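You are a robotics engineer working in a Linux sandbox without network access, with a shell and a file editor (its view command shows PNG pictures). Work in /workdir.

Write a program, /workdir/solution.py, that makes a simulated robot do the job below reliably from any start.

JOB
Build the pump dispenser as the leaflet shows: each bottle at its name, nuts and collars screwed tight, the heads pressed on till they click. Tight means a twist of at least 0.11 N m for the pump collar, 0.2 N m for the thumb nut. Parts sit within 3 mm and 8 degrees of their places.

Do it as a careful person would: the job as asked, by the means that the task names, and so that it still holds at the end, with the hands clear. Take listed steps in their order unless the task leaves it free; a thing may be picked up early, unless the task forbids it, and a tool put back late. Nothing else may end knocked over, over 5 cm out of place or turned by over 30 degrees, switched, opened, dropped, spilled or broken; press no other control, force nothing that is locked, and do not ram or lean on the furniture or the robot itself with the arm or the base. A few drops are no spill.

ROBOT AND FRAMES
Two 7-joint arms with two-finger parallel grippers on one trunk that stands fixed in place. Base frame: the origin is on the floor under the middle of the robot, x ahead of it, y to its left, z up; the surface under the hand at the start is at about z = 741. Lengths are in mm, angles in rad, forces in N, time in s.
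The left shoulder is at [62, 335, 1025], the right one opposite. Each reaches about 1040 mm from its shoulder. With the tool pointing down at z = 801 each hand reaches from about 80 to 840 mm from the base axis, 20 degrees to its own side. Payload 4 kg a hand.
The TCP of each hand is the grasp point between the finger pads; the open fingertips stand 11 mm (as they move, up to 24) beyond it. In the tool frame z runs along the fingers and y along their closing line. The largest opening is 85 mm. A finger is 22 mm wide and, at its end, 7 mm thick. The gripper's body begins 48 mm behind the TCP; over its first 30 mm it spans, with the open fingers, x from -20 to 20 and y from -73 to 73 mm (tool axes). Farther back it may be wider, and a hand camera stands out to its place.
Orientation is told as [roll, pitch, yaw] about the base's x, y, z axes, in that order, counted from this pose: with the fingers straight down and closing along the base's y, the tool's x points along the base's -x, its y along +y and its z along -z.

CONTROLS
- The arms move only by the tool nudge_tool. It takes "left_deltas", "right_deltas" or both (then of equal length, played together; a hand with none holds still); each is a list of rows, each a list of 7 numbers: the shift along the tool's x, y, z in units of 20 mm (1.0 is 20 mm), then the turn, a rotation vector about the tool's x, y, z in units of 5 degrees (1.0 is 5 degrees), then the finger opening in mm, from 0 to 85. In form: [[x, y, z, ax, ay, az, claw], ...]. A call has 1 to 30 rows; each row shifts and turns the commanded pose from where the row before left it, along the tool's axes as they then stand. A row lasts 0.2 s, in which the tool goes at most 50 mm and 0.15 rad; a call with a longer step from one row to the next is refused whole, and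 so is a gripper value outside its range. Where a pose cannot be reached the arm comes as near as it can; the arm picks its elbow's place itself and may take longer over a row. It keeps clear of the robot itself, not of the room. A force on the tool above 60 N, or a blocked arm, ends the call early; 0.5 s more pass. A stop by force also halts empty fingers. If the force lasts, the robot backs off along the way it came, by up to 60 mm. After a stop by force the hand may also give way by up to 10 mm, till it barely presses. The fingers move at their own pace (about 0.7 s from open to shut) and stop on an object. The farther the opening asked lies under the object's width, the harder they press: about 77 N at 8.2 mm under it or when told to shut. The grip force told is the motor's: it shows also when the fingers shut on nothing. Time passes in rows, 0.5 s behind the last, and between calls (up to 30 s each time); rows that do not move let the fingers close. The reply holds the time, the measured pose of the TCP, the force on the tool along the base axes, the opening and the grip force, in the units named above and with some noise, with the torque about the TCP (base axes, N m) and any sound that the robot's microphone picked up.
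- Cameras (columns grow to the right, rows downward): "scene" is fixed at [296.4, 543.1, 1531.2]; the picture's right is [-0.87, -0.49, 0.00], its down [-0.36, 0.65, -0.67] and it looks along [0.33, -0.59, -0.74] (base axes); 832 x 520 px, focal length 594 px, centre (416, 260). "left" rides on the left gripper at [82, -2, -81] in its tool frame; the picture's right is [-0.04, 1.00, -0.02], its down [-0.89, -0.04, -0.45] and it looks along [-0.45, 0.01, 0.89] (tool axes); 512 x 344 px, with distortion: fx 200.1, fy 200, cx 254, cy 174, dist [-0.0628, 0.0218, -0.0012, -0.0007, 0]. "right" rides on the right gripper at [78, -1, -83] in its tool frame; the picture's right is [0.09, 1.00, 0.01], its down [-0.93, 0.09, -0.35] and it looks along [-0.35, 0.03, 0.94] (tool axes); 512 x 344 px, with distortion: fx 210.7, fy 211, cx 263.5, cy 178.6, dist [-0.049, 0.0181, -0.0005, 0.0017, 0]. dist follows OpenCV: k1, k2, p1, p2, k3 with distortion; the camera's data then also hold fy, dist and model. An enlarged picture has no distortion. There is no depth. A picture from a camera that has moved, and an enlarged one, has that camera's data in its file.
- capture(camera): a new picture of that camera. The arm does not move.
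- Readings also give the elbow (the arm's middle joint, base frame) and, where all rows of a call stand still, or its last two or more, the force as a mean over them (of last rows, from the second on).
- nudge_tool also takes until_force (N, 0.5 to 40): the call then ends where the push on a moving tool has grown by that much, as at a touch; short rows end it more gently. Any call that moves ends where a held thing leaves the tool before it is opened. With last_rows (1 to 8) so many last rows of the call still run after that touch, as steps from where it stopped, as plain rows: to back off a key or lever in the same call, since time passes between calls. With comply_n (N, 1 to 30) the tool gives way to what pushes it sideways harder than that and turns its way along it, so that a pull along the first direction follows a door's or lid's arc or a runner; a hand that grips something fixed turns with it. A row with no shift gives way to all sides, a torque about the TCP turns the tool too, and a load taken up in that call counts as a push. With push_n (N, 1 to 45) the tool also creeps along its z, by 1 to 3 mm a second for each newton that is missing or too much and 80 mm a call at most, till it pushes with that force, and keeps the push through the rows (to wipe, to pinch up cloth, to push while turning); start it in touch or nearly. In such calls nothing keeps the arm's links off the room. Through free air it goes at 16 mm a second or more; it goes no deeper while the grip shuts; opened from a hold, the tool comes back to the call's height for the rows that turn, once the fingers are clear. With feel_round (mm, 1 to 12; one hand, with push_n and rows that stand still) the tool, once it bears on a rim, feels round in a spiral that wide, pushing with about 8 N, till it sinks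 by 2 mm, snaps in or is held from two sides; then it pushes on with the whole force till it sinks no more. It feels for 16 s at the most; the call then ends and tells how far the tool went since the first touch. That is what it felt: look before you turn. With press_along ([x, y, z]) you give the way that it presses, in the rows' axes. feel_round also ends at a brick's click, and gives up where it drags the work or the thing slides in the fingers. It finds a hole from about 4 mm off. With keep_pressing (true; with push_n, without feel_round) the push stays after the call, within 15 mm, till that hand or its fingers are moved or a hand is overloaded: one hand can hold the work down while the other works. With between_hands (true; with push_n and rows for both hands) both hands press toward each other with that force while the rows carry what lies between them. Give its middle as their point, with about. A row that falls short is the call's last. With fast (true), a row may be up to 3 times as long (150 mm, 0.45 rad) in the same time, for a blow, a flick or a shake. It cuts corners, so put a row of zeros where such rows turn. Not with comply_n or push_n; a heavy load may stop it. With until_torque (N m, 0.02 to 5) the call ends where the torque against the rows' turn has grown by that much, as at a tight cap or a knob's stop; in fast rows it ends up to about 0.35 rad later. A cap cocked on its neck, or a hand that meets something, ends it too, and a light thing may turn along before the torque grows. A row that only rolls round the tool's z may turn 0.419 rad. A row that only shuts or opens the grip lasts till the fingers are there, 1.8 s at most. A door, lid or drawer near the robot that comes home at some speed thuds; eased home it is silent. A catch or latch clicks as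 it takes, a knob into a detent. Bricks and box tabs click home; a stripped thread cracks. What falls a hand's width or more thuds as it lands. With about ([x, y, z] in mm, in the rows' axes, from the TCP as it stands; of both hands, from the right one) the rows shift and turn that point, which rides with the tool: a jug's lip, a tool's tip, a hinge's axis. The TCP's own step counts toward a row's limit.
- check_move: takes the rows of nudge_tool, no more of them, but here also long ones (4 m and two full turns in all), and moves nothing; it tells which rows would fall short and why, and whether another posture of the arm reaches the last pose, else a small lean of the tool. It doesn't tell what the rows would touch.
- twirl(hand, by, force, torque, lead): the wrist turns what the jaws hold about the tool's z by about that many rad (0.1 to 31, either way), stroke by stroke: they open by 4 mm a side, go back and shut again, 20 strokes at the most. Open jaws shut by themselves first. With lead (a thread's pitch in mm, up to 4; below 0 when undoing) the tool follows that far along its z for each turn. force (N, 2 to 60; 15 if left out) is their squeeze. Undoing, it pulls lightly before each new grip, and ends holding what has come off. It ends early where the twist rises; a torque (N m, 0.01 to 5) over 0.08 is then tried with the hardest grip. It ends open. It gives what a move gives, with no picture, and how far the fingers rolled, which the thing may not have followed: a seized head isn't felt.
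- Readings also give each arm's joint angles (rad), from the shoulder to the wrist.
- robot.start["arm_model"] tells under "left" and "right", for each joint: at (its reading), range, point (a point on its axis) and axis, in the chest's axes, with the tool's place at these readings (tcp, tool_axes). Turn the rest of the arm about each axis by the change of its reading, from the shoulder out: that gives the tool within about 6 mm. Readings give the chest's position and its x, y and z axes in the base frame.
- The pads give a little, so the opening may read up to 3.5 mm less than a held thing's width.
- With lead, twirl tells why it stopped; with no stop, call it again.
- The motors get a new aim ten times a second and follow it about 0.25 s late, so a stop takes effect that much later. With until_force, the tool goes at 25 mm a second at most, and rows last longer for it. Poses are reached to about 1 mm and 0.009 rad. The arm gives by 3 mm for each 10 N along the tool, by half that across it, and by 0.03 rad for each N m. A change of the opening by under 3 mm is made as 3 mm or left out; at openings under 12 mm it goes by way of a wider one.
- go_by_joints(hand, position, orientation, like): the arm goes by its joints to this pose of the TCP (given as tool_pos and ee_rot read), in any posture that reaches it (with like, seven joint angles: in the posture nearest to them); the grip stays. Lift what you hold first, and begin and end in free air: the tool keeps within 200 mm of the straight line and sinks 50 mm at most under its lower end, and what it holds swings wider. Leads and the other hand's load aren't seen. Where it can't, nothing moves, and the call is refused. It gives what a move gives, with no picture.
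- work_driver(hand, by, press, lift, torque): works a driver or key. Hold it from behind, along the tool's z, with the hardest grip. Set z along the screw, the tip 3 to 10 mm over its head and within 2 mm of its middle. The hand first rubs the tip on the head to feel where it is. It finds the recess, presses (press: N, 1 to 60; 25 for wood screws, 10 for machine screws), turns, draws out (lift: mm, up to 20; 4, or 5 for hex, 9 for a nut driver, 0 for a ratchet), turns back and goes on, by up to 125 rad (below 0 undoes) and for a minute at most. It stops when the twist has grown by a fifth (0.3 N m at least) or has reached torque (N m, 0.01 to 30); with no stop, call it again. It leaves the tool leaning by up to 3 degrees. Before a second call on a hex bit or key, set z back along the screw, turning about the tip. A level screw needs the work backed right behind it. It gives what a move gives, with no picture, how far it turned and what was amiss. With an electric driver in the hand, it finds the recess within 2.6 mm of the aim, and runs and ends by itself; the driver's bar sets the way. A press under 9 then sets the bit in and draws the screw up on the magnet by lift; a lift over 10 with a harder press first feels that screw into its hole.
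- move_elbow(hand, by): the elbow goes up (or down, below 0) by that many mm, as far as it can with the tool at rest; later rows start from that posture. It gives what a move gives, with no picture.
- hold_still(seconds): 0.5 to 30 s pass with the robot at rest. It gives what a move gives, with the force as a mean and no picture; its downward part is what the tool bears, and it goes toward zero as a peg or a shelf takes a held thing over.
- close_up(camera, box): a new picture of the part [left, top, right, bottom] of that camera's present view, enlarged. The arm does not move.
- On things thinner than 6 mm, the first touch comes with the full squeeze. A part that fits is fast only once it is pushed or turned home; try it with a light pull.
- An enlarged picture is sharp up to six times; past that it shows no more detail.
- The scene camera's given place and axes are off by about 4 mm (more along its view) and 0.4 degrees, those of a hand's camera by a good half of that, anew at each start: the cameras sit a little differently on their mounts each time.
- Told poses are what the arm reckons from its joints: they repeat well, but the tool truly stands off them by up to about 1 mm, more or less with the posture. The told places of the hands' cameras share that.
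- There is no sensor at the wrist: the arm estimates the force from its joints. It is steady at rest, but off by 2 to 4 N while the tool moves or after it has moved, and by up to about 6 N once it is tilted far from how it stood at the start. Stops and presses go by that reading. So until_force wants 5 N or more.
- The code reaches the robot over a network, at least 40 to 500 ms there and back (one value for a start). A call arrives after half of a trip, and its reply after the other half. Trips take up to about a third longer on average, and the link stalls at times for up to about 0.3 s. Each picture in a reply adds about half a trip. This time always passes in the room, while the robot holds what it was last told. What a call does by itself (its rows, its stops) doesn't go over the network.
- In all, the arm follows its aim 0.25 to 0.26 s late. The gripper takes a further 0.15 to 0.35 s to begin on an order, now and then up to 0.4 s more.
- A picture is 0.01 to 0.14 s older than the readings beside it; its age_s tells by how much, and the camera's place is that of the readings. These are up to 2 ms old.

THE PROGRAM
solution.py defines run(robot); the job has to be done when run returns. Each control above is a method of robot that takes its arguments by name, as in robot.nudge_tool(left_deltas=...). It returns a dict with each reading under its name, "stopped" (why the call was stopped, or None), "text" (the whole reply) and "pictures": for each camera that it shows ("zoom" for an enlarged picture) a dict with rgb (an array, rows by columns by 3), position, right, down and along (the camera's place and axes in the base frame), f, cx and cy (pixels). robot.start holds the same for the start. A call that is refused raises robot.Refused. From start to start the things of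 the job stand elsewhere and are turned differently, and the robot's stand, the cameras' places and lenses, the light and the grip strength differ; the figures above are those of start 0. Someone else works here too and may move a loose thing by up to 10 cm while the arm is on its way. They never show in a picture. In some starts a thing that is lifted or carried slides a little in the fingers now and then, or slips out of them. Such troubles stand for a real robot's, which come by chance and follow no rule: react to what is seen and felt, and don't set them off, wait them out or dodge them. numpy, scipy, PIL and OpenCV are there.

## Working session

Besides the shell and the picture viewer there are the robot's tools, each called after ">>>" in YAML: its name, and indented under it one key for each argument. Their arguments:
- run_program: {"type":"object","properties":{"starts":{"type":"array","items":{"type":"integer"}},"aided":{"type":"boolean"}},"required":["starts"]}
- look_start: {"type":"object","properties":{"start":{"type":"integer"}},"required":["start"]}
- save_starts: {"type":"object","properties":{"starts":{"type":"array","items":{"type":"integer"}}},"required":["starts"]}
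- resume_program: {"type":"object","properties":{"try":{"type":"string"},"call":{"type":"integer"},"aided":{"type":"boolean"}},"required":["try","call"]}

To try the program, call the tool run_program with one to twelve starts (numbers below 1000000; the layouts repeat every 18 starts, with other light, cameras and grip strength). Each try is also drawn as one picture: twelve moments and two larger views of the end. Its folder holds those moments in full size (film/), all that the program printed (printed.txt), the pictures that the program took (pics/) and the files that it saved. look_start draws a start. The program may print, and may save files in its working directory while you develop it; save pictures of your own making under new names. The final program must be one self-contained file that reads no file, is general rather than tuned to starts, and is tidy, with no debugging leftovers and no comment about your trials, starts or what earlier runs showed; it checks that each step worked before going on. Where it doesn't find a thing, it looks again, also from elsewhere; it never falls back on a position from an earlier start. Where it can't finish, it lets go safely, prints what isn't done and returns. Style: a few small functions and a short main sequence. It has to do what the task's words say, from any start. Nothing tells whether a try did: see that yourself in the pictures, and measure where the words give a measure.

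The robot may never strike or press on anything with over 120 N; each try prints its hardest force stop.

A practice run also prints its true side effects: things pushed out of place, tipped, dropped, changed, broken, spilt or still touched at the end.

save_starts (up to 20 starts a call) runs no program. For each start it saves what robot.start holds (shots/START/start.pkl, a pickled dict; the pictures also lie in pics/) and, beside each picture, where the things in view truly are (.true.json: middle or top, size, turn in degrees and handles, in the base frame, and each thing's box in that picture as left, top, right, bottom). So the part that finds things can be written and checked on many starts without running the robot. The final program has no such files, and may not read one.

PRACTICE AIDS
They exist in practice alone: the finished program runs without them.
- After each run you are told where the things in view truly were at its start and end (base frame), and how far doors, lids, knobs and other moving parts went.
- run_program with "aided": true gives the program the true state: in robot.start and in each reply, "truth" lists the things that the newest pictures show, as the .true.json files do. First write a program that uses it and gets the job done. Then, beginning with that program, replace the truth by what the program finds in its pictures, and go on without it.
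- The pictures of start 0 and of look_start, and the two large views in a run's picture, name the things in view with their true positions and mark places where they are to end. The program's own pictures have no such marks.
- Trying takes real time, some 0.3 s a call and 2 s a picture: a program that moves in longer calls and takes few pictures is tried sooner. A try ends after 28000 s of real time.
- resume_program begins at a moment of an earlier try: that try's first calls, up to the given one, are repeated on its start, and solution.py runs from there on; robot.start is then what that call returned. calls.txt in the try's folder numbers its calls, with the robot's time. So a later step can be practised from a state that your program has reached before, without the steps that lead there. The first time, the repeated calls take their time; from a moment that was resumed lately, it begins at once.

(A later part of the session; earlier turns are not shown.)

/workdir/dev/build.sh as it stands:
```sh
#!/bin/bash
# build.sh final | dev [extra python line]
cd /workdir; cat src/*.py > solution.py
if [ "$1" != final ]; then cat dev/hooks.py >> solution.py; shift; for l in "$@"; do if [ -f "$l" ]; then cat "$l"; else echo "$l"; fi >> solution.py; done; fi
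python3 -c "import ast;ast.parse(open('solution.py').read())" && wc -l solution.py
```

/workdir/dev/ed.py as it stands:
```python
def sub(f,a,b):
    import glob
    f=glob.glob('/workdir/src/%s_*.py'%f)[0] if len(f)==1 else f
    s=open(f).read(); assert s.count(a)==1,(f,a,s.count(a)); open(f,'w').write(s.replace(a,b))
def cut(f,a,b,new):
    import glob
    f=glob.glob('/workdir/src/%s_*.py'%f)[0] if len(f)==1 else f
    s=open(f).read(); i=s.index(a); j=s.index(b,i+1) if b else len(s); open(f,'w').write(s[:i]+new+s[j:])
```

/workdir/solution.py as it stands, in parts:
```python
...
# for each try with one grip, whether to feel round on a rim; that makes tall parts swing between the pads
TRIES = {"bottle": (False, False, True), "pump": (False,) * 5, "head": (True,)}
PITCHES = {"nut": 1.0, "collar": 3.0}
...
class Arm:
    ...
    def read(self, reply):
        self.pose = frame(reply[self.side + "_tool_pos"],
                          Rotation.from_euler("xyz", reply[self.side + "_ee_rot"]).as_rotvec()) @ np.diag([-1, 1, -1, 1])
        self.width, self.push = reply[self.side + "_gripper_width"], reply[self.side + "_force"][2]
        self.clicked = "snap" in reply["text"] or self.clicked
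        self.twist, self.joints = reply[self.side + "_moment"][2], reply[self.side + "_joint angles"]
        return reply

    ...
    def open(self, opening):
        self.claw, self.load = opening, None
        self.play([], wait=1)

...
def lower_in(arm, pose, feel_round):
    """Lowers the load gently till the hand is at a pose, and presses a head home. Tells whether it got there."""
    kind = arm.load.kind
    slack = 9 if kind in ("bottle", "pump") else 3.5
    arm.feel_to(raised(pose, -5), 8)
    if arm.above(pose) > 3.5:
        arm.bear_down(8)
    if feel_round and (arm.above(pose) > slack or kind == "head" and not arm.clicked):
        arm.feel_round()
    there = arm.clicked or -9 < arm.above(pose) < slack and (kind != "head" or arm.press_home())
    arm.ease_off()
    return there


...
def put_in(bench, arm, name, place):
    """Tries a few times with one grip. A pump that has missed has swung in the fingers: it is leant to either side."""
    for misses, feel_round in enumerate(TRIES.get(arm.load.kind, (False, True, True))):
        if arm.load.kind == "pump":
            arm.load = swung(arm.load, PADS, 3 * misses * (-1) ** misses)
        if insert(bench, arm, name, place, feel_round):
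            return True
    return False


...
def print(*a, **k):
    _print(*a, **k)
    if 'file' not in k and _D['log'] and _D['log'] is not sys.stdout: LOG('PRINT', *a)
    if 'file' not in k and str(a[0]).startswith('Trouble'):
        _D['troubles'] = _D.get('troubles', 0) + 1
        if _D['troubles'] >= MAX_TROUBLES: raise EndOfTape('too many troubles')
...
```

```bash
cd /workdir && cat > /tmp/e6.py <<'EOF'
exec(open('dev/ed.py').read())
sub('b','"pump": (False,) * 5,','"pump": (False, False, False),')
sub('i','3 * misses * (-1) ** misses','4 * misses * (-1) ** misses')
sub('i','slack = 9 if kind in ("bottle", "pump") else 3.5','slack = {"bottle": 9, "pump": 5.5}.get(kind, 3.5)')
EOF
python3 /tmp/e6.py; dev/build.sh final; cp solution.py /tmp/final_061.py; rm -rf /tmp/src_061; cp -r src /tmp/src_061
python3 - <<'EOF'
import ast,builtins
s=open('/workdir/solution.py').read(); g={}; exec(s,g); t=ast.parse(s)
loc={n.id for n in ast.walk(t) if isinstance(n,ast.Name) and isinstance(n.ctx,ast.Store)}|{n.arg for n in ast.walk(t) if isinstance(n,ast.arg)}|{n.name for n in ast.walk(t) if isinstance(n,ast.FunctionDef)}
used={n.id for n in ast.walk(t) if isinstance(n,ast.Name) and isinstance(n.ctx,ast.Load)}|{n.attr for n in ast.walk(t) if isinstance(n,ast.Attribute)}
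print('undefined',{n.id for n in ast.walk(t) if isinstance(n,ast.Name)}-loc-set(g)-set(dir(builtins)))
print('unused',[k for k in list(g)+[n.name for n in ast.walk(t) if isinstance(n,ast.FunctionDef)] if k not in used and k[0]!='_'])
EOF
grep -nE "open\(|truth|pickle|print\(" solution.py | grep -v "arm.open\|def open"; sed -n '/^def lower_in/,/^def steady_stand/p' solution.py
```

```text
1853 solution.py
undefined {'trouble'}
unused ['run', 'run']
1835:            print(f"Trouble: {trouble}")
1853:    print("Not done: " + ", ".join(name for name, _, _ in to_do) if to_do else "The dispenser is built.")
def lower_in(arm, pose, feel_round):
    """Lowers the load gently till the hand is at a pose, and presses a head home. Tells whether it got there."""
    kind = arm.load.kind
    slack = {"bottle": 9, "pump": 5.5}.get(kind, 3.5)
    arm.feel_to(raised(pose, -5), 8)
    if arm.above(pose) > 3.5:
        arm.bear_down(8)
    if feel_round and (arm.above(pose) > slack or kind == "head" and not arm.clicked):
        arm.feel_round()
    there = arm.clicked or -9 < arm.above(pose) < slack and (kind != "head" or arm.press_home())
    arm.ease_off()
    return there


def insert(bench, arm, name, place, feel_round):
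    """Puts the held part into its place, aiming by the camera. Tells whether it got there."""
    kind, part = arm.load.kind, PARTS[arm.load.kind]
    pose = easiest(bench, [(arm, goal @ inverse(arm.load.pose)) for goal in bench.goals(kind, place)],
                   width_of(arm.load) + SPARE, bench.others(), part.entry + 15)[1]
    seat, entry = inverse(bench.things["stand"].pose) @ pose @ arm.load.pose, part.entry * bench.scale
    over = shifted(raised(pose, entry + 12), -100 * (kind == "bar") * bench.things["stand"].pose[:3, 1])
    go(bench, arm, over if kind == "bottle" else arm.within_reach(stepped_back(over)), wait=4)
    check_hold(arm)
    bench.failed.append(pose)
    inspect(bench, arm, bench.anchor)
    bench.failed.pop()
    if part.base:
        glance(bench, arm, name.replace(kind, part.base))
    pose = bench.things["stand"].pose @ seat @ inverse(arm.load.pose)
    arm.move(raised(pose, entry + 7), 10, wait=2)
    arm.settle(raised(pose, entry + 7))
    if not lower_in(arm, pose, feel_round):
        lift(bench, arm, max(entry + 14 - arm.above(pose), 15))
        return False
    bench.move_stand(shifted(bench.things["stand"].pose, (arm.pose - pose)[:3, 3]))
    seat = raised(seat, -part.stroke * bench.scale * (kind == "head"))
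    bench.fitted(name, arm.load.posed(bench.things["stand"].pose @ seat))
    let_go(bench, arm)
    return True


def put_in(bench, arm, name, place):
    """Tries a few times with one grip. A pump that has missed has swung in the fingers: it is leant to either side."""
    for misses, feel_round in enumerate(TRIES.get(arm.load.kind, (False, True, True))):
        if arm.load.kind == "pump":
            arm.load = swung(arm.load, PADS, 4 * misses * (-1) ** misses)
        if insert(bench, arm, name, place, feel_round):
            return True
    return False


def steady_stand(bench, arm, work):
```

>>> run_program:
  starts: [1036,1037]

```text
start 1036: the program ran to its end; ended at 1957 s after 622 calls; force stops 0; side effects: none; picture: runs/061_start1036/film.png
truly, at the start (base frame, mm): dispenser stand middle [721.0, -41.0, 797.0], turned -93.0 degrees; shampoo refill bottle middle [737.0, 167.0, 793.0], turned -72.0 degrees; dip tube pump middle [747.0, -260.0, 806.0], turned 174.0 degrees; conditioner refill bottle middle [649.0, 376.0, 793.0], turned -118.0 degrees; dip tube pump middle [745.0, -305.0, 806.0], turned -70.0 degrees; body wash refill bottle middle [803.0, 266.0, 793.0], turned -52.0 degrees; dip tube pump middle [743.0, -350.0, 806.0], turned 136.0 degrees; locking bar middle [459.0, 182.0, 747.0], turned 105.0 degrees; pump collar middle [670.0, -198.0, 746.0], turned -101.0 degrees; pump head middle [550.0, -77.0, 744.0], turned -110.0 degrees; pump collar middle [640.0, -257.0, 746.0], turned -101.0 degrees; pump head middle [552.0, -270.0, 744.0], turned -69.0 degrees; pump collar middle [682.0, -362.0, 746.0], turned -108.0 degrees; pump head middle [629.0, 181.0, 744.0], turned 79.0 degrees; thumb nut middle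 [627.0, -208.0, 743.0], turned -62.0 degrees; thumb nut middle [590.0, 290.0, 743.0], turned -103.0 degrees
truly, at the end (base frame, mm): dispenser stand middle [683.0, -30.0, 797.0], turned -91.0 degrees; shampoo refill bottle middle [685.0, 26.0, 806.0], turned -91.0 degrees; conditioner refill bottle middle [683.0, -29.0, 806.0], turned -91.0 degrees; dip tube pump middle [682.0, -29.0, 829.0], turned -38.0 degrees; body wash refill bottle middle [682.0, -86.0, 806.0], turned -91.0 degrees; locking bar middle [682.0, -30.0, 843.0], turned 89.0 degrees; pump collar middle [685.0, 26.0, 858.0], turned -73.0 degrees; pump head middle [671.0, -29.0, 888.0], turned -90.0 degrees; pump collar middle [683.0, -29.0, 858.0], turned -61.0 degrees; pump head middle [671.0, -85.0, 888.0], turned -93.0 degrees; pump collar middle [682.0, -86.0, 858.0], turned -79.0 degrees; pump head middle [673.0, 27.0, 888.0], turned -94.0 degrees; thumb nut middle [681.0, -139.0, 853.0], turned 6.0 degrees; thumb nut middle [685.0, 79.0, 853.0], turned -86.0 degrees; bar rest middle [481.0, 186.0, 742.0], turned -109.0 degrees
The dispenser is built.

start 1037: the program ran to its end; ended at 1786 s after 657 calls; force stops 0; side effects: none; picture: runs/061_start1037/film.png
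truly, at the start (base frame, mm): dispenser stand middle [700.0, 56.0, 804.0], turned -88.0 degrees; shampoo refill bottle middle [725.0, 357.0, 799.0], turned 120.0 degrees; dip tube pump middle [774.0, -194.0, 815.0], turned -27.0 degrees; conditioner refill bottle middle [634.0, 257.0, 799.0], turned 122.0 degrees; dip tube pump middle [776.0, -245.0, 815.0], turned 101.0 degrees; body wash refill bottle middle [730.0, 456.0, 799.0], turned -68.0 degrees; dip tube pump middle [779.0, -296.0, 815.0], turned 116.0 degrees; locking bar middle [480.0, 104.0, 751.0], turned -76.0 degrees; pump collar middle [654.0, -136.0, 747.0], turned -82.0 degrees; pump head middle [499.0, -141.0, 744.0], turned -46.0 degrees; pump collar middle [693.0, -216.0, 747.0], turned -58.0 degrees; pump head middle [655.0, 352.0, 744.0], turned -109.0 degrees; pump collar middle [685.0, -331.0, 747.0], turned -101.0 degrees; pump head middle [591.0, -156.0, 744.0], turned -76.0 degrees; thumb nut middle [571.0, 295.0, 743.0], turned -101.0 degrees; thumb nut middle [479.0, -245.0, 743.0], turned -103.0 degrees
truly, at the end (base frame, mm): dispenser stand middle [679.0, 48.0, 804.0], turned -100.0 degrees; shampoo refill bottle middle [691.0, 111.0, 814.0], turned 80.0 degrees; dip tube pump middle [691.0, 111.0, 840.0], turned 6.0 degrees; conditioner refill bottle middle [678.0, 47.0, 814.0], turned 80.0 degrees; dip tube pump middle [678.0, 47.0, 840.0], turned 128.0 degrees; body wash refill bottle middle [668.0, -15.0, 814.0], turned -100.0 degrees; dip tube pump middle [668.0, -14.0, 840.0], turned 136.0 degrees; locking bar middle [679.0, 48.0, 856.0], turned -100.0 degrees; pump collar middle [691.0, 111.0, 872.0], turned -99.0 degrees; pump head middle [665.0, 49.0, 906.0],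 turned -99.0 degrees; pump collar middle [678.0, 47.0, 872.0], turned -74.0 degrees; pump head middle [678.0, 113.0, 907.0], turned -98.0 degrees; pump collar middle [668.0, -15.0, 872.0], turned -73.0 degrees; pump head middle [655.0, -12.0, 906.0], turned -100.0 degrees; thumb nut middle [700.0, 169.0, 867.0], turned 23.0 degrees; thumb nut middle [657.0, -74.0, 867.0], turned 27.0 degrees
Trouble: the collar 1 is not where it was
The dispenser is built.
```

>>> run_program:
  starts: [1038,1039,1040,1041,1042,1043,1044,1045,1046,1047]

```text
start 1038: the program ran to its end; ended at 2140 s after 728 calls; force stops 0; side effects: none; picture: runs/062_start1038/film.png
truly, at the start (base frame, mm): dispenser stand middle [712.0, 81.0, 795.0], turned -101.0 degrees; shampoo refill bottle middle [595.0, 439.0, 790.0], turned -135.0 degrees; dip tube pump middle [852.0, -134.0, 804.0], turned -19.0 degrees; conditioner refill bottle middle [692.0, 411.0, 790.0], turned -96.0 degrees; dip tube pump middle [848.0, -181.0, 804.0], turned 128.0 degrees; body wash refill bottle middle [724.0, 267.0, 790.0], turned -43.0 degrees; dip tube pump middle [843.0, -228.0, 804.0], turned -163.0 degrees; locking bar middle [503.0, 249.0, 743.0], turned 59.0 degrees; pump collar middle [742.0, -224.0, 742.0], turned -96.0 degrees; pump head middle [731.0, -164.0, 739.0], turned 127.0 degrees; pump collar middle [568.0, -77.0, 742.0], turned -87.0 degrees; pump head middle [621.0, 240.0, 739.0], turned -80.0 degrees; pump collar middle [676.0, -203.0, 742.0], turned -88.0 degrees; pump head middle [453.0, -165.0, 739.0], turned -106.0 degrees; thumb nut middle [613.0, 299.0, 738.0], turned -63.0 degrees; thumb nut middle [468.0, -95.0, 738.0], turned -64.0 degrees
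truly, at the end (base frame, mm): dispenser stand middle [692.0, 59.0, 795.0], turned -119.0 degrees; shampoo refill bottle middle [721.0, 111.0, 804.0], turned -119.0 degrees; dip tube pump middle [721.0, 111.0, 828.0], turned -3.0 degrees; conditioner refill bottle middle [692.0, 59.0, 804.0], turned -119.0 degrees; dip tube pump middle [693.0, 58.0, 828.0], turned 155.0 degrees; body wash refill bottle middle [663.0, 7.0, 804.0], turned -119.0 degrees; dip tube pump middle [662.0, 7.0, 828.0], turned -153.0 degrees; locking bar middle [693.0, 59.0, 842.0], turned 61.0 degrees; pump collar middle [663.0, 7.0, 858.0], turned 120.0 degrees; pump head middle [652.0, 12.0, 889.0], turned -118.0 degrees; pump collar middle [721.0, 111.0, 858.0], turned 155.0 degrees; pump head middle [710.0, 117.0, 889.0], turned -118.0 degrees; pump collar middle [692.0, 59.0, 858.0], turned 158.0 degrees; pump head middle [682.0, 64.0, 889.0], turned -117.0 degrees; thumb nut middle [747.0, 158.0, 853.0], turned -71.0 degrees; thumb nut middle [637.0, -41.0, 853.0], turned -67.0 degrees
Trouble: the nut 1 is not where it was
Trouble: the pump is no longer held
The dispenser is built.

start 1039: the program ran to its end; ended at 1798 s after 613 calls; force stops 0; side effects: none; picture: runs/062_start1039/film.png
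truly, at the start (base frame, mm): dispenser stand middle [695.0, 36.0, 809.0], turned -103.0 degrees; shampoo refill bottle middle [662.0, 299.0, 804.0], turned -80.0 degrees; dip tube pump middle [827.0, -238.0, 818.0], turned -127.0 degrees; conditioner refill bottle middle [727.0, 363.0, 804.0], turned -67.0 degrees; dip tube pump middle [800.0, -275.0, 818.0], turned 69.0 degrees; body wash refill bottle middle [636.0, 427.0, 804.0], turned -124.0 degrees; dip tube pump middle [772.0, -312.0, 818.0], turned 85.0 degrees; locking bar middle [479.0, 155.0, 763.0], turned 94.0 degrees; pump collar middle [571.0, -108.0, 757.0], turned -64.0 degrees; pump head middle [479.0, -97.0, 754.0], turned -75.0 degrees; pump collar middle [632.0, -133.0, 757.0], turned -119.0 degrees; pump head middle [673.0, -170.0, 754.0], turned -59.0 degrees; pump collar middle [648.0, -284.0, 757.0], turned -127.0 degrees; pump head middle [581.0, -336.0, 754.0], turned -85.0 degrees; thumb nut middle [615.0, 193.0, 754.0], turned -102.0 degrees; thumb nut middle [554.0, 181.0, 754.0], turned -83.0 degrees
truly, at the end (base frame, mm): dispenser stand middle [683.0, 41.0, 809.0], turned -110.0 degrees; shampoo refill bottle middle [703.0, 94.0, 818.0], turned -111.0 degrees; dip tube pump middle [703.0, 94.0, 841.0], turned -108.0 degrees; conditioner refill bottle middle [684.0, 41.0, 818.0], turned -110.0 degrees; dip tube pump middle [684.0, 41.0, 841.0], turned 94.0 degrees; body wash refill bottle middle [663.0, -13.0, 818.0], turned -110.0 degrees; locking bar middle [682.0, 40.0, 855.0], turned 70.0 degrees; pump collar middle [703.0, 94.0, 870.0], turned -46.0 degrees; pump head middle [692.0, 98.0, 901.0], turned -110.0 degrees; pump collar middle [684.0, 41.0, 870.0], turned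 -113.0 degrees; pump head middle [673.0, 46.0, 901.0], turned -110.0 degrees; pump collar middle [663.0, -13.0, 870.0], turned -92.0 degrees; pump head middle [652.0, -8.0, 901.0], turned -111.0 degrees; thumb nut middle [721.0, 145.0, 866.0], turned -147.0 degrees; thumb nut middle [645.0, -64.0, 866.0], turned -114.0 degrees; bar rest middle [463.0, 158.0, 753.0], turned -81.0 degrees
The dispenser is built.

start 1040: the program ran to its end; ended at 1758 s after 656 calls; force stops 0; side effects: none; picture: runs/062_start1040/film.png
truly, at the start (base frame, mm): dispenser stand middle [738.0, -151.0, 793.0], turned -102.0 degrees; shampoo refill bottle middle [788.0, 33.0, 788.0], turned -79.0 degrees; dip tube pump middle [780.0, -434.0, 802.0], turned -149.0 degrees; conditioner refill bottle middle [834.0, 139.0, 788.0], turned -91.0 degrees; dip tube pump middle [749.0, -467.0, 802.0], turned -121.0 degrees; body wash refill bottle middle [709.0, 240.0, 788.0], turned -112.0 degrees; dip tube pump middle [718.0, -499.0, 802.0], turned -35.0 degrees; locking bar middle [557.0, 123.0, 748.0], turned -96.0 degrees; pump collar middle [696.0, 170.0, 742.0], turned -123.0 degrees; pump head middle [609.0, -162.0, 740.0], turned -101.0 degrees; pump collar middle [630.0, -373.0, 742.0], turned -95.0 degrees; pump head middle [598.0, -215.0, 740.0], turned -100.0 degrees; pump collar middle [665.0, -463.0, 742.0], turned -84.0 degrees; pump head middle [683.0, -341.0, 740.0], turned -81.0 degrees; thumb nut middle [703.0, 90.0, 739.0], turned -112.0 degrees; thumb nut middle [613.0, -466.0, 739.0], turned -101.0 degrees
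truly, at the end (base frame, mm): dispenser stand middle [639.0, -105.0, 793.0], turned -88.0 degrees; shampoo refill bottle middle [637.0, -48.0, 802.0], turned -88.0 degrees; dip tube pump middle [638.0, -47.0, 825.0], turned -124.0 degrees; conditioner refill bottle middle [639.0, -105.0, 802.0], turned -88.0 degrees; dip tube pump middle [639.0, -105.0, 825.0], turned -97.0 degrees; body wash refill bottle middle [642.0, -161.0, 802.0], turned -88.0 degrees; locking bar middle [640.0, -106.0, 839.0], turned -88.0 degrees; pump collar middle [637.0, -48.0, 853.0], turned -39.0 degrees; pump head middle [626.0, -48.0, 883.0], turned -87.0 degrees; pump collar middle [639.0, -105.0, 853.0], turned 33.0 degrees; pump head middle [627.0, -105.0, 883.0], turned -89.0 degrees; pump collar middle [642.0, -161.0, 853.0], turned 45.0 degrees; pump head middle [629.0, -161.0, 883.0], turned -89.0 degrees; thumb nut middle [635.0, 4.0, 849.0], turned -35.0 degrees; thumb nut middle [644.0, -214.0, 849.0], turned 24.0 degrees; pump rack middle [749.0, -467.0, 784.0], turned -134.0 degrees
Trouble: the pump 1 is not where it was
The dispenser is built.

start 1041: the program ran to its end; ended at 1549 s after 578 calls; force stops 0; side effects: none; picture: runs/062_start1041/film.png
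truly, at the start (base frame, mm): dispenser stand middle [716.0, -114.0, 799.0], turned -123.0 degrees; shampoo refill bottle middle [838.0, 254.0, 795.0], turned -137.0 degrees; dip tube pump middle [752.0, -370.0, 808.0], turned 170.0 degrees; conditioner refill bottle middle [831.0, 55.0, 795.0], turned -85.0 degrees; dip tube pump middle [748.0, -414.0, 808.0], turned 28.0 degrees; body wash refill bottle middle [738.0, 237.0, 795.0], turned -73.0 degrees; dip tube pump middle [744.0, -458.0, 808.0], turned 99.0 degrees; locking bar middle [504.0, 84.0, 755.0], turned -130.0 degrees; pump collar middle [543.0, -165.0, 749.0], turned -107.0 degrees; pump head middle [556.0, -286.0, 747.0], turned -126.0 degrees; pump collar middle [692.0, 54.0, 749.0], turned -97.0 degrees; pump head middle [752.0, -297.0, 747.0], turned -169.0 degrees; pump collar middle [694.0, -317.0, 749.0], turned -94.0 degrees; pump head middle [654.0, -442.0, 747.0], turned -120.0 degrees; thumb nut middle [469.0, -272.0, 746.0], turned -152.0 degrees; thumb nut middle [713.0, 125.0, 746.0], turned -143.0 degrees
truly, at the end (base frame, mm): dispenser stand middle [645.0, -96.0, 799.0], turned -110.0 degrees; shampoo refill bottle middle [664.0, -44.0, 808.0], turned -110.0 degrees; dip tube pump middle [663.0, -45.0, 830.0], turned -160.0 degrees; conditioner refill bottle middle [645.0, -96.0, 808.0], turned -110.0 degrees; dip tube pump middle [645.0, -97.0, 830.0], turned 54.0 degrees; body wash refill bottle middle [626.0, -148.0, 808.0], turned -110.0 degrees; dip tube pump middle [626.0, -149.0, 830.0], turned 118.0 degrees; locking bar middle [646.0, -96.0, 844.0], turned -110.0 degrees; pump collar middle [645.0, -96.0, 859.0], turned -104.0 degrees; pump head middle [653.0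, -41.0, 888.0], turned -110.0 degrees; pump collar middle [664.0, -44.0, 859.0], turned -109.0 degrees; pump head middle [634.0, -93.0, 888.0], turned -109.0 degrees; pump collar middle [626.0, -148.0, 859.0], turned -92.0 degrees; pump head middle [616.0, -145.0, 888.0], turned -109.0 degrees; thumb nut middle [608.0, -197.0, 854.0], turned -177.0 degrees; thumb nut middle [682.0, 4.0, 854.0], turned -159.0 degrees
The dispenser is built.

start 1042: the program ran to its end; ended at 1841 s after 622 calls; force stops 0; side effects: none; picture: runs/062_start1042/film.png
truly, at the start (base frame, mm): dispenser stand middle [715.0, -82.0, 807.0], turned -110.0 degrees; shampoo refill bottle middle [769.0, 311.0, 803.0], turned -85.0 degrees; dip tube pump middle [751.0, -307.0, 818.0], turned 88.0 degrees; conditioner refill bottle middle [796.0, 179.0, 803.0], turned -116.0 degrees; dip tube pump middle [737.0, -356.0, 818.0], turned 69.0 degrees; body wash refill bottle middle [760.0, 113.0, 803.0], turned -98.0 degrees; dip tube pump middle [723.0, -404.0, 818.0], turned 118.0 degrees; locking bar middle [617.0, 194.0, 756.0], turned 106.0 degrees; pump collar middle [571.0, -191.0, 751.0], turned -100.0 degrees; pump head middle [719.0, 236.0, 748.0], turned -115.0 degrees; pump collar middle [675.0, -301.0, 751.0], turned -88.0 degrees; pump head middle [453.0, -235.0, 748.0], turned -90.0 degrees; pump collar middle [647.0, -397.0, 751.0], turned -105.0 degrees; pump head middle [476.0, -372.0, 748.0], turned -103.0 degrees; thumb nut middle [696.0, 164.0, 747.0], turned -104.0 degrees; thumb nut middle [505.0, -195.0, 747.0], turned -90.0 degrees
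truly, at the end (base frame, mm): dispenser stand middle [636.0, -105.0, 807.0], turned -86.0 degrees; shampoo refill bottle middle [633.0, -42.0, 817.0], turned -86.0 degrees; conditioner refill bottle middle [637.0, -104.0, 817.0], turned -86.0 degrees; dip tube pump middle [637.0, -104.0, 843.0], turned 78.0 degrees; body wash refill bottle middle [641.0, -168.0, 817.0], turned -86.0 degrees; locking bar middle [637.0, -105.0, 858.0], turned 94.0 degrees; pump collar middle [633.0, -42.0, 875.0], turned -117.0 degrees; pump head middle [620.0, -43.0, 909.0], turned -84.0 degrees; pump collar middle [637.0, -104.0, 875.0], turned 164.0 degrees; pump head middle [624.0, -105.0, 909.0], turned -87.0 degrees; pump collar middle [641.0, -168.0, 875.0], turned -78.0 degrees; pump head middle [628.0, -169.0, 908.0], turned -87.0 degrees; thumb nut middle [628.0, 16.0, 870.0], turned -110.0 degrees; thumb nut middle [645.0, -226.0, 870.0], turned -125.0 degrees; pump rack middle [737.0, -356.0, 797.0], turned -106.0 degrees
The dispenser is built.

start 1043: the program ran to its end; ended at 1696 s after 643 calls; force stops 0; side effects: none; picture: runs/062_start1043/film.png
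truly, at the start (base frame, mm): dispenser stand middle [690.0, 100.0, 809.0], turned -69.0 degrees; shampoo refill bottle middle [714.0, 287.0, 805.0], turned -62.0 degrees; dip tube pump middle [868.0, -95.0, 818.0], turned 118.0 degrees; conditioner refill bottle middle [699.0, 370.0, 805.0], turned 90.0 degrees; dip tube pump middle [867.0, -140.0, 818.0], turned -118.0 degrees; body wash refill bottle middle [589.0, 476.0, 805.0], turned 65.0 degrees; dip tube pump middle [866.0, -185.0, 818.0], turned 137.0 degrees; locking bar middle [510.0, 179.0, 765.0], turned -71.0 degrees; pump collar middle [523.0, 329.0, 759.0], turned -74.0 degrees; pump head middle [640.0, -152.0, 756.0], turned -61.0 degrees; pump collar middle [584.0, -86.0, 759.0], turned -84.0 degrees; pump head middle [628.0, 341.0, 756.0], turned -53.0 degrees; pump collar middle [704.0, -160.0, 759.0], turned -72.0 degrees; pump head middle [715.0, -96.0, 756.0], turned 115.0 degrees; thumb nut middle [578.0, -267.0, 755.0], turned -67.0 degrees; thumb nut middle [543.0, -23.0, 755.0], turned -116.0 degrees
truly, at the end (base frame, mm): dispenser stand middle [659.0, 68.0, 809.0], turned -87.0 degrees; shampoo refill bottle middle [655.0, 124.0, 818.0], turned -87.0 degrees; dip tube pump middle [656.0, 124.0, 841.0], turned 146.0 degrees; conditioner refill bottle middle [658.0, 68.0, 818.0], turned 93.0 degrees; dip tube pump middle [658.0, 68.0, 841.0], turned -120.0 degrees; body wash refill bottle middle [662.0, 12.0, 818.0], turned 93.0 degrees; dip tube pump middle [663.0, 11.0, 841.0], turned -176.0 degrees; locking bar middle [659.0, 69.0, 854.0], turned -87.0 degrees; pump collar middle [655.0, 124.0, 869.0], turned 125.0 degrees; pump head middle [651.0, 11.0, 899.0], turned -89.0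 degrees; pump collar middle [658.0, 68.0, 869.0], turned 131.0 degrees; pump head middle [644.0, 123.0, 899.0], turned -85.0 degrees; pump collar middle [662.0, 12.0, 869.0], turned 173.0 degrees; pump head middle [646.0, 67.0, 899.0], turned -84.0 degrees; thumb nut middle [665.0, -40.0, 865.0], turned -97.0 degrees; thumb nut middle [653.0, 176.0, 865.0], turned -106.0 degrees
The dispenser is built.

start 1044: the program ran to its end; ended at 1778 s after 642 calls; force stops 0; side effects: none; picture: runs/062_start1044/film.png
truly, at the start (base frame, mm): dispenser stand middle [711.0, -32.0, 808.0], turned -106.0 degrees; shampoo refill bottle middle [660.0, 350.0, 803.0], turned -121.0 degrees; dip tube pump middle [787.0, -313.0, 818.0], turned -95.0 degrees; conditioner refill bottle middle [782.0, 160.0, 803.0], turned -114.0 degrees; dip tube pump middle [769.0, -359.0, 818.0], turned -54.0 degrees; body wash refill bottle middle [714.0, 253.0, 803.0], turned -79.0 degrees; dip tube pump middle [751.0, -405.0, 818.0], turned 135.0 degrees; locking bar middle [566.0, 177.0, 756.0], turned 87.0 degrees; pump collar middle [713.0, 161.0, 752.0], turned -94.0 degrees; pump head middle [665.0, -248.0, 749.0], turned -147.0 degrees; pump collar middle [494.0, -212.0, 752.0], turned -114.0 degrees; pump head middle [586.0, -272.0, 749.0], turned -64.0 degrees; pump collar middle [666.0, -389.0, 752.0], turned -101.0 degrees; pump head middle [633.0, 207.0, 749.0], turned 74.0 degrees; thumb nut middle [769.0, -239.0, 748.0], turned -106.0 degrees; thumb nut middle [515.0, -122.0, 748.0], turned -97.0 degrees
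truly, at the end (base frame, mm): dispenser stand middle [673.0, -36.0, 808.0], turned -93.0 degrees; shampoo refill bottle middle [676.0, 26.0, 818.0], turned -93.0 degrees; dip tube pump middle [676.0, 27.0, 843.0], turned -55.0 degrees; conditioner refill bottle middle [674.0, -36.0, 818.0], turned -93.0 degrees; dip tube pump middle [674.0, -35.0, 843.0], turned -12.0 degrees; body wash refill bottle middle [670.0, -98.0, 818.0], turned -92.0 degrees; locking bar middle [674.0, -36.0, 858.0], turned 87.0 degrees; pump collar middle [676.0, 26.0, 874.0], turned -75.0 degrees; pump head middle [661.0, -34.0, 908.0], turned -94.0 degrees; pump collar middle [674.0, -36.0, 874.0], turned -112.0 degrees; pump head middle [657.0, -96.0, 908.0], turned -93.0 degrees; pump collar middle [670.0, -98.0, 874.0], turned -99.0 degrees; pump head middle [663.0, 27.0, 908.0], turned -91.0 degrees; thumb nut middle [668.0, -156.0, 870.0], turned 158.0 degrees; thumb nut middle [678.0, 84.0, 870.0], turned 161.0 degrees; bar rest middle [549.0, 190.0, 747.0], turned -100.0 degrees
The dispenser is built.

start 1045: the program ran to its end; ended at 2722 s after 910 calls; force stops 0; side effects: none; picture: runs/062_start1045/film.png
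truly, at the start (base frame, mm): dispenser stand middle [718.0, -43.0, 805.0], turned -66.0 degrees; shampoo refill bottle middle [825.0, 160.0, 800.0], turned -111.0 degrees; dip tube pump middle [781.0, -298.0, 814.0], turned -130.0 degrees; conditioner refill bottle middle [645.0, 352.0, 800.0], turned -95.0 degrees; dip tube pump middle [769.0, -341.0, 814.0], turned -50.0 degrees; body wash refill bottle middle [748.0, 266.0, 800.0], turned -84.0 degrees; dip tube pump middle [756.0, -384.0, 814.0], turned 11.0 degrees; locking bar middle [545.0, 163.0, 757.0], turned -151.0 degrees; pump collar middle [685.0, -232.0, 755.0], turned -75.0 degrees; pump head middle [474.0, -209.0, 752.0], turned -126.0 degrees; pump collar middle [629.0, -305.0, 755.0], turned -91.0 degrees; pump head middle [711.0, 175.0, 752.0], turned -108.0 degrees; pump collar middle [612.0, -198.0, 755.0], turned -100.0 degrees; pump head middle [562.0, -424.0, 752.0], turned -63.0 degrees; thumb nut middle [665.0, -396.0, 751.0], turned -45.0 degrees; thumb nut middle [685.0, 140.0, 751.0], turned -87.0 degrees
truly, at the end (base frame, mm): dispenser stand middle [687.0, -48.0, 805.0], turned -73.0 degrees; shampoo refill bottle middle [671.0, 5.0, 813.0], turned -73.0 degrees; dip tube pump middle [670.0, 5.0, 836.0], turned -114.0 degrees; conditioner refill bottle middle [687.0, -48.0, 813.0], turned -73.0 degrees; dip tube pump middle [687.0, -49.0, 836.0], turned -11.0 degrees; body wash refill bottle middle [704.0, -101.0, 813.0], turned -73.0 degrees; dip tube pump middle [704.0, -101.0, 836.0], turned 41.0 degrees; locking bar middle [688.0, -48.0, 850.0], turned -73.0 degrees; pump collar middle [687.0, -48.0, 864.0], turned 56.0 degrees; pump head middle [676.0, -52.0, 894.0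], turned -73.0 degrees; pump collar middle [704.0, -101.0, 864.0], turned 57.0 degrees; pump head middle [659.0, 2.0, 894.0], turned -75.0 degrees; pump collar middle [671.0, 5.0, 864.0], turned 41.0 degrees; pump head middle [693.0, -104.0, 894.0], turned -74.0 degrees; thumb nut middle [719.0, -150.0, 860.0], turned 163.0 degrees; thumb nut middle [655.0, 55.0, 860.0], turned 64.0 degrees
Trouble: the bar is no longer held
Trouble: the bar 1 lay where no hand could take it
Trouble: the bar is no longer held
Trouble: the bar 1 lay where no hand could take it
Trouble: the head 2 is not where it was
The dispenser is built.

start 1046: the program ran to its end; ended at 1831 s after 611 calls; force stops 0; side effects: none; picture: runs/062_start1046/film.png
truly, at the start (base frame, mm): dispenser stand middle [691.0, -90.0, 808.0], turned -105.0 degrees; shampoo refill bottle middle [750.0, 105.0, 803.0], turned -88.0 degrees; dip tube pump middle [700.0, -338.0, 818.0], turned 133.0 degrees; conditioner refill bottle middle [755.0, 307.0, 803.0], turned -93.0 degrees; dip tube pump middle [713.0, -388.0, 818.0], turned -58.0 degrees; body wash refill bottle middle [769.0, 174.0, 803.0], turned -84.0 degrees; dip tube pump middle [726.0, -438.0, 818.0], turned 37.0 degrees; locking bar middle [572.0, 134.0, 750.0], turned -140.0 degrees; pump collar middle [554.0, -208.0, 750.0], turned -127.0 degrees; pump head middle [563.0, -274.0, 747.0], turned -115.0 degrees; pump collar middle [620.0, -337.0, 750.0], turned -95.0 degrees; pump head middle [458.0, -363.0, 747.0], turned -122.0 degrees; pump collar middle [643.0, -477.0, 750.0], turned -78.0 degrees; pump head middle [685.0, 93.0, 747.0], turned -54.0 degrees; thumb nut middle [539.0, -336.0, 746.0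], turned -102.0 degrees; thumb nut middle [719.0, 166.0, 746.0], turned -74.0 degrees
truly, at the end (base frame, mm): dispenser stand middle [645.0, -85.0, 808.0], turned -91.0 degrees; shampoo refill bottle middle [645.0, -20.0, 818.0], turned -91.0 degrees; conditioner refill bottle middle [644.0, -84.0, 818.0], turned -91.0 degrees; dip tube pump middle [644.0, -84.0, 844.0], turned -17.0 degrees; body wash refill bottle middle [644.0, -148.0, 818.0], turned -91.0 degrees; locking bar middle [645.0, -84.0, 860.0], turned -91.0 degrees; pump collar middle [645.0, -20.0, 876.0], turned -62.0 degrees; pump head middle [631.0, -83.0, 911.0], turned -93.0 degrees; pump collar middle [644.0, -84.0, 876.0], turned 30.0 degrees; pump head middle [630.0, -148.0, 911.0], turned -90.0 degrees; pump collar middle [644.0, -148.0, 876.0], turned 18.0 degrees; pump head middle [632.0, -19.0, 911.0], turned -91.0 degrees; thumb nut middle [643.0, -209.0, 871.0], turned 148.0 degrees; thumb nut middle [646.0, 39.0, 871.0], turned 159.0 degrees; pump rack middle [713.0, -388.0, 797.0], turned -75.0 degrees
The dispenser is built.

start 1047: the program ran to its end; ended at 1701 s after 621 calls; force stops 0; side effects: none; picture: runs/062_start1047/film.png
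truly, at the start (base frame, mm): dispenser stand middle [720.0, -83.0, 804.0], turned -100.0 degrees; shampoo refill bottle middle [648.0, 239.0, 799.0], turned -68.0 degrees; dip tube pump middle [765.0, -317.0, 815.0], turned 87.0 degrees; conditioner refill bottle middle [741.0, 176.0, 799.0], turned 75.0 degrees; dip tube pump middle [766.0, -368.0, 815.0], turned 14.0 degrees; body wash refill bottle middle [816.0, 129.0, 799.0], turned 91.0 degrees; dip tube pump middle [767.0, -419.0, 815.0], turned -177.0 degrees; locking bar middle [532.0, 168.0, 751.0], turned -90.0 degrees; pump collar middle [680.0, 124.0, 747.0], turned -61.0 degrees; pump head middle [519.0, -368.0, 744.0], turned -100.0 degrees; pump collar middle [680.0, -276.0, 747.0], turned -107.0 degrees; pump head middle [519.0, -314.0, 744.0], turned -73.0 degrees; pump collar middle [675.0, -407.0, 747.0], turned -95.0 degrees; pump head middle [642.0, 37.0, 744.0], turned 88.0 degrees; thumb nut middle [486.0, -114.0, 743.0], turned -84.0 degrees; thumb nut middle [581.0, -202.0, 743.0], turned -87.0 degrees
truly, at the end (base frame, mm): dispenser stand middle [679.0, -54.0, 804.0], turned -76.0 degrees; shampoo refill bottle middle [664.0, 8.0, 814.0], turned -76.0 degrees; dip tube pump middle [664.0, 9.0, 840.0], turned 118.0 degrees; conditioner refill bottle middle [678.0, -54.0, 814.0], turned 104.0 degrees; dip tube pump middle [678.0, -54.0, 840.0], turned 56.0 degrees; body wash refill bottle middle [694.0, -115.0, 814.0], turned 104.0 degrees; dip tube pump middle [694.0, -115.0, 840.0], turned -156.0 degrees; locking bar middle [679.0, -53.0, 856.0], turned -76.0 degrees; pump collar middle [664.0, 8.0, 872.0], turned 162.0 degrees; pump head middle [681.0, -118.0, 906.0], turned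 -77.0 degrees; pump collar middle [678.0, -54.0, 872.0], turned 85.0 degrees; pump head middle [665.0, -57.0, 906.0], turned -76.0 degrees; pump collar middle [694.0, -115.0, 872.0], turned 128.0 degrees; pump head middle [651.0, 6.0, 906.0], turned -77.0 degrees; thumb nut middle [650.0, 65.0, 867.0], turned -166.0 degrees; thumb nut middle [708.0, -174.0, 867.0], turned -160.0 degrees
The dispenser is built.
```

```bash
cd /workdir && cmp solution.py /tmp/final_061.py && echo same; ls runs/062_start1045/film; head -3 runs/062_start1040/calls.txt | cut -c1-200; for d in runs/06[12]_start*; do echo $d $(grep -ciE "thud" $d/calls.txt) $(grep -ci snap $d/calls.txt) $(grep -ci crack $d/calls.txt); done
python3 - <<'EOF'
import glob,cv2,numpy as np
ims=[]
for d in sorted(glob.glob('runs/06[12]_start*')):
    f=sorted(glob.glob(d+'/pics/*.png'),key=lambda f:int(f.split('/')[-1].split('_')[0]))
    for i in range(30,len(f)):
        if 'zoom' not in f[i] and 'zoom' in f[i-1]:
            im=cv2.resize(cv2.imread(f[i-1]),(384,258)); cv2.putText(im,d[-4:]+' '+f[i-1].split('/')[-1],(4,18),0,.6,(0,255,255),2); ims.append(im)
while len(ims)%4: ims.append(ims[0]*0)
cv2.imwrite('/tmp/a.png',np.vstack([np.hstack(ims[i:i+4]) for i in range(0,len(ims),4)]))
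EOF
```

```text
same
00_0s.png
01_58s.png
02_129s.png
03_210s.png
04_343s.png
05_531s.png
06_893s.png
07_1159s.png
08_1531s.png
09_1933s.png
10_2258s.png
11_2722s.png
1 5.2 s nudge_tool
2 6.8 s go_by_joints
3 12.2 s nudge_tool
runs/061_start1036 0 0 0
runs/061_start1037 0 0 0
runs/062_start1038 0 0 0
runs/062_start1039 0 0 0
runs/062_start1040 0 0 0
runs/062_start1041 0 0 0
runs/062_start1042 0 0 0
runs/062_start1043 0 0 0
runs/062_start1044 0 0 0
runs/062_start1045 0 0 0
runs/062_start1046 0 0 0
runs/062_start1047 0 0 0
```

View /tmp/a.png

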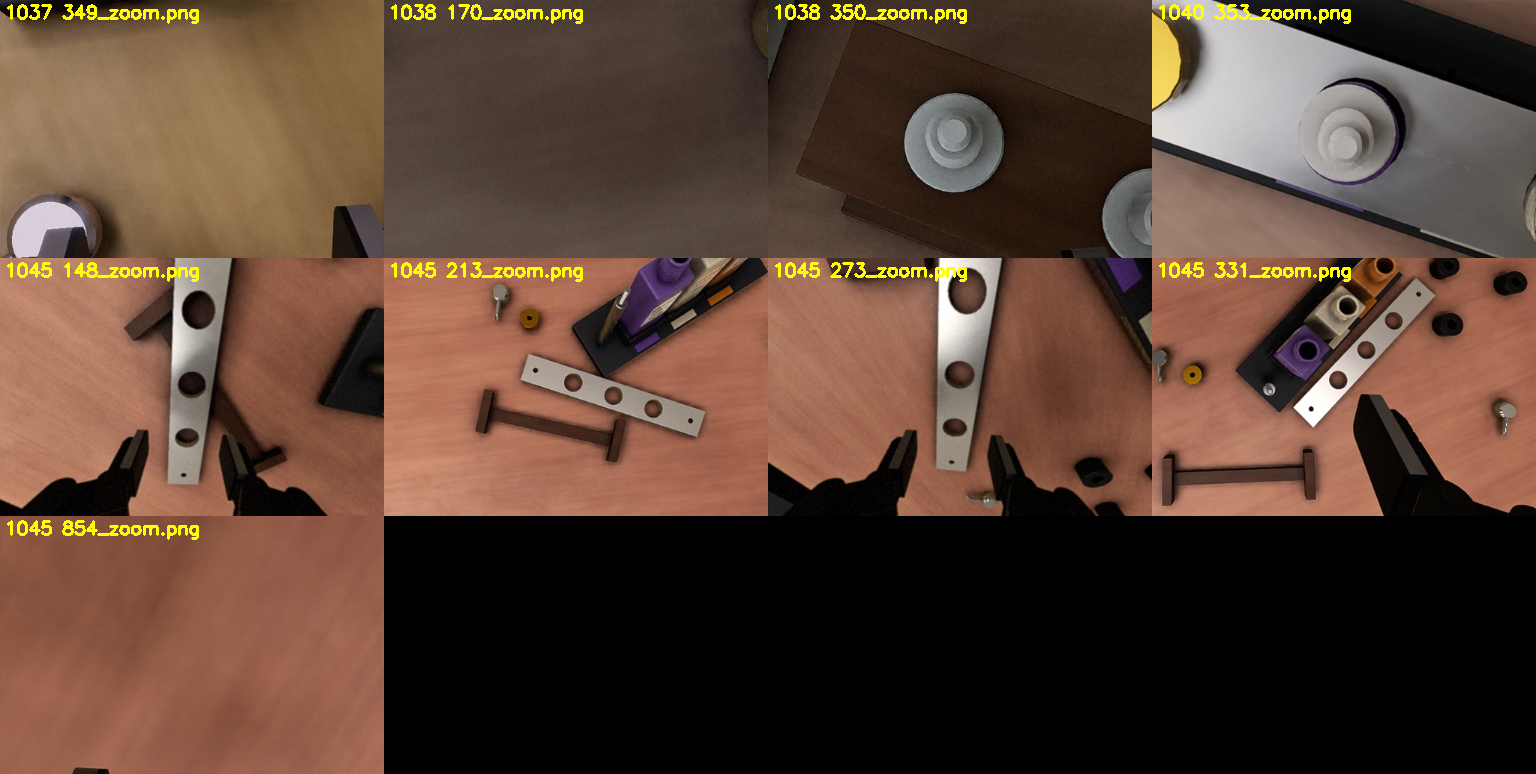

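View /workdir/runs/062_start1045/film.png

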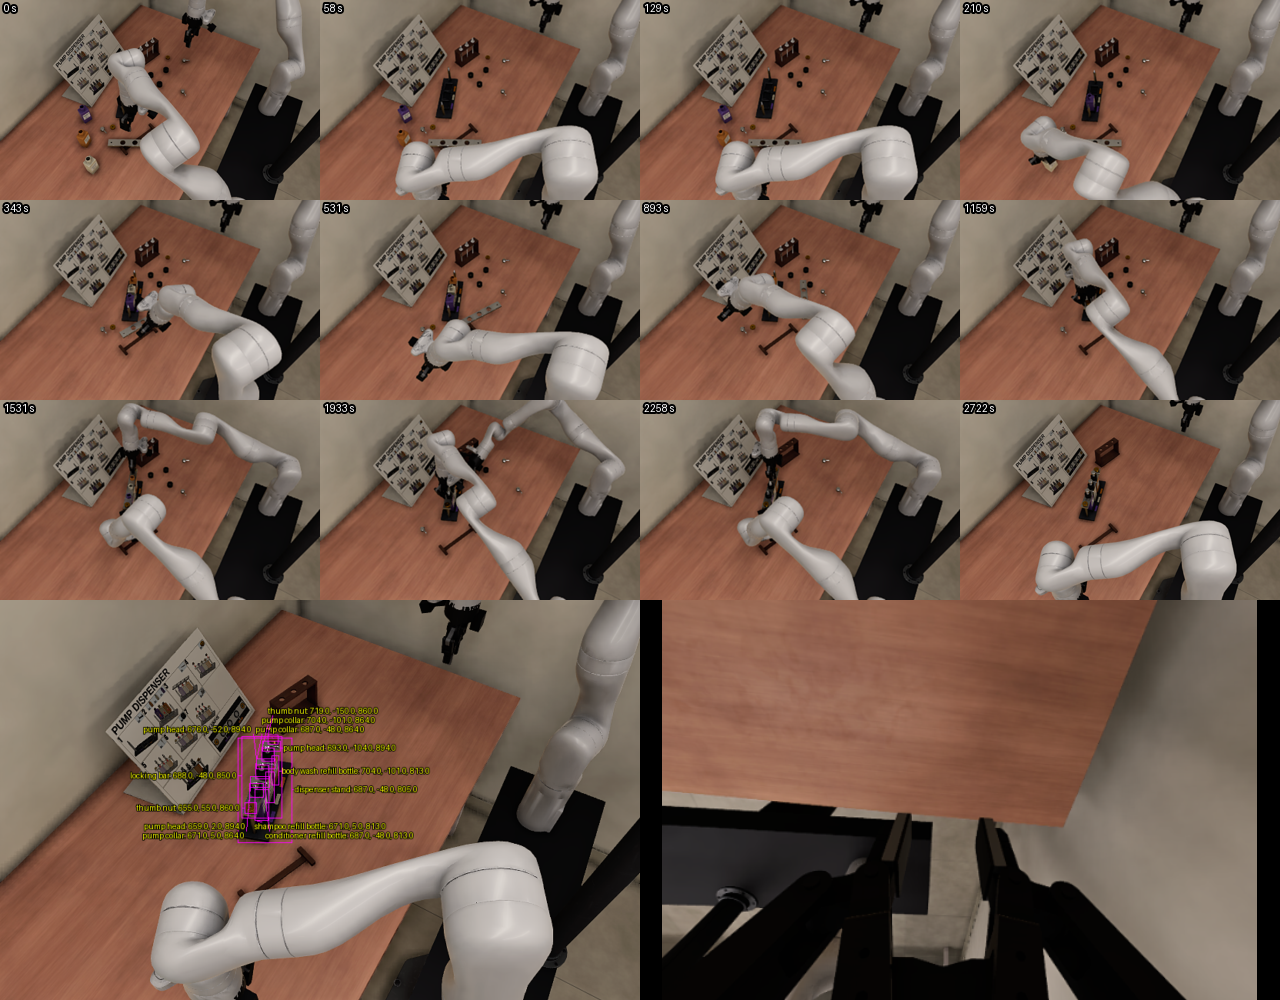

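```bash
cd /workdir && cmp solution.py runs/062_start1047/solution.py && cmp solution.py runs/061_start1036/solution.py && echo "same as tested" && python3 -c "import ast; ast.parse(open('solution.py').read())" && head -20 solution.py && grep -nE "truth|pickle|/workdir|/tmp|LOG\(" solution.py; wc -l solution.py
```

```text
same as tested
"""Builds the pump dispenser: bottles, locking bar, thumb nuts, pumps, collars and heads.

The hand cameras find the parts by fitting their shapes to edges. Each part is then picked up, looked at in the
fingers, lowered into its place by feel, and looked at again. One hand steadies the stand while the other turns a
thread. A step that does not work out raises Trouble and is begun anew, with a fresh look. `run` is at the end.

Poses are 4 x 4 matrices in the base frame, lengths are in mm and angles in rad.
"""
import copy
import itertools
from collections import namedtuple
from functools import lru_cache

import cv2
import numpy as np
from scipy.spatial.transform import Rotation


class Trouble(Exception):
    """A step did not work out; it may be tried again."""
1853 solution.py
```

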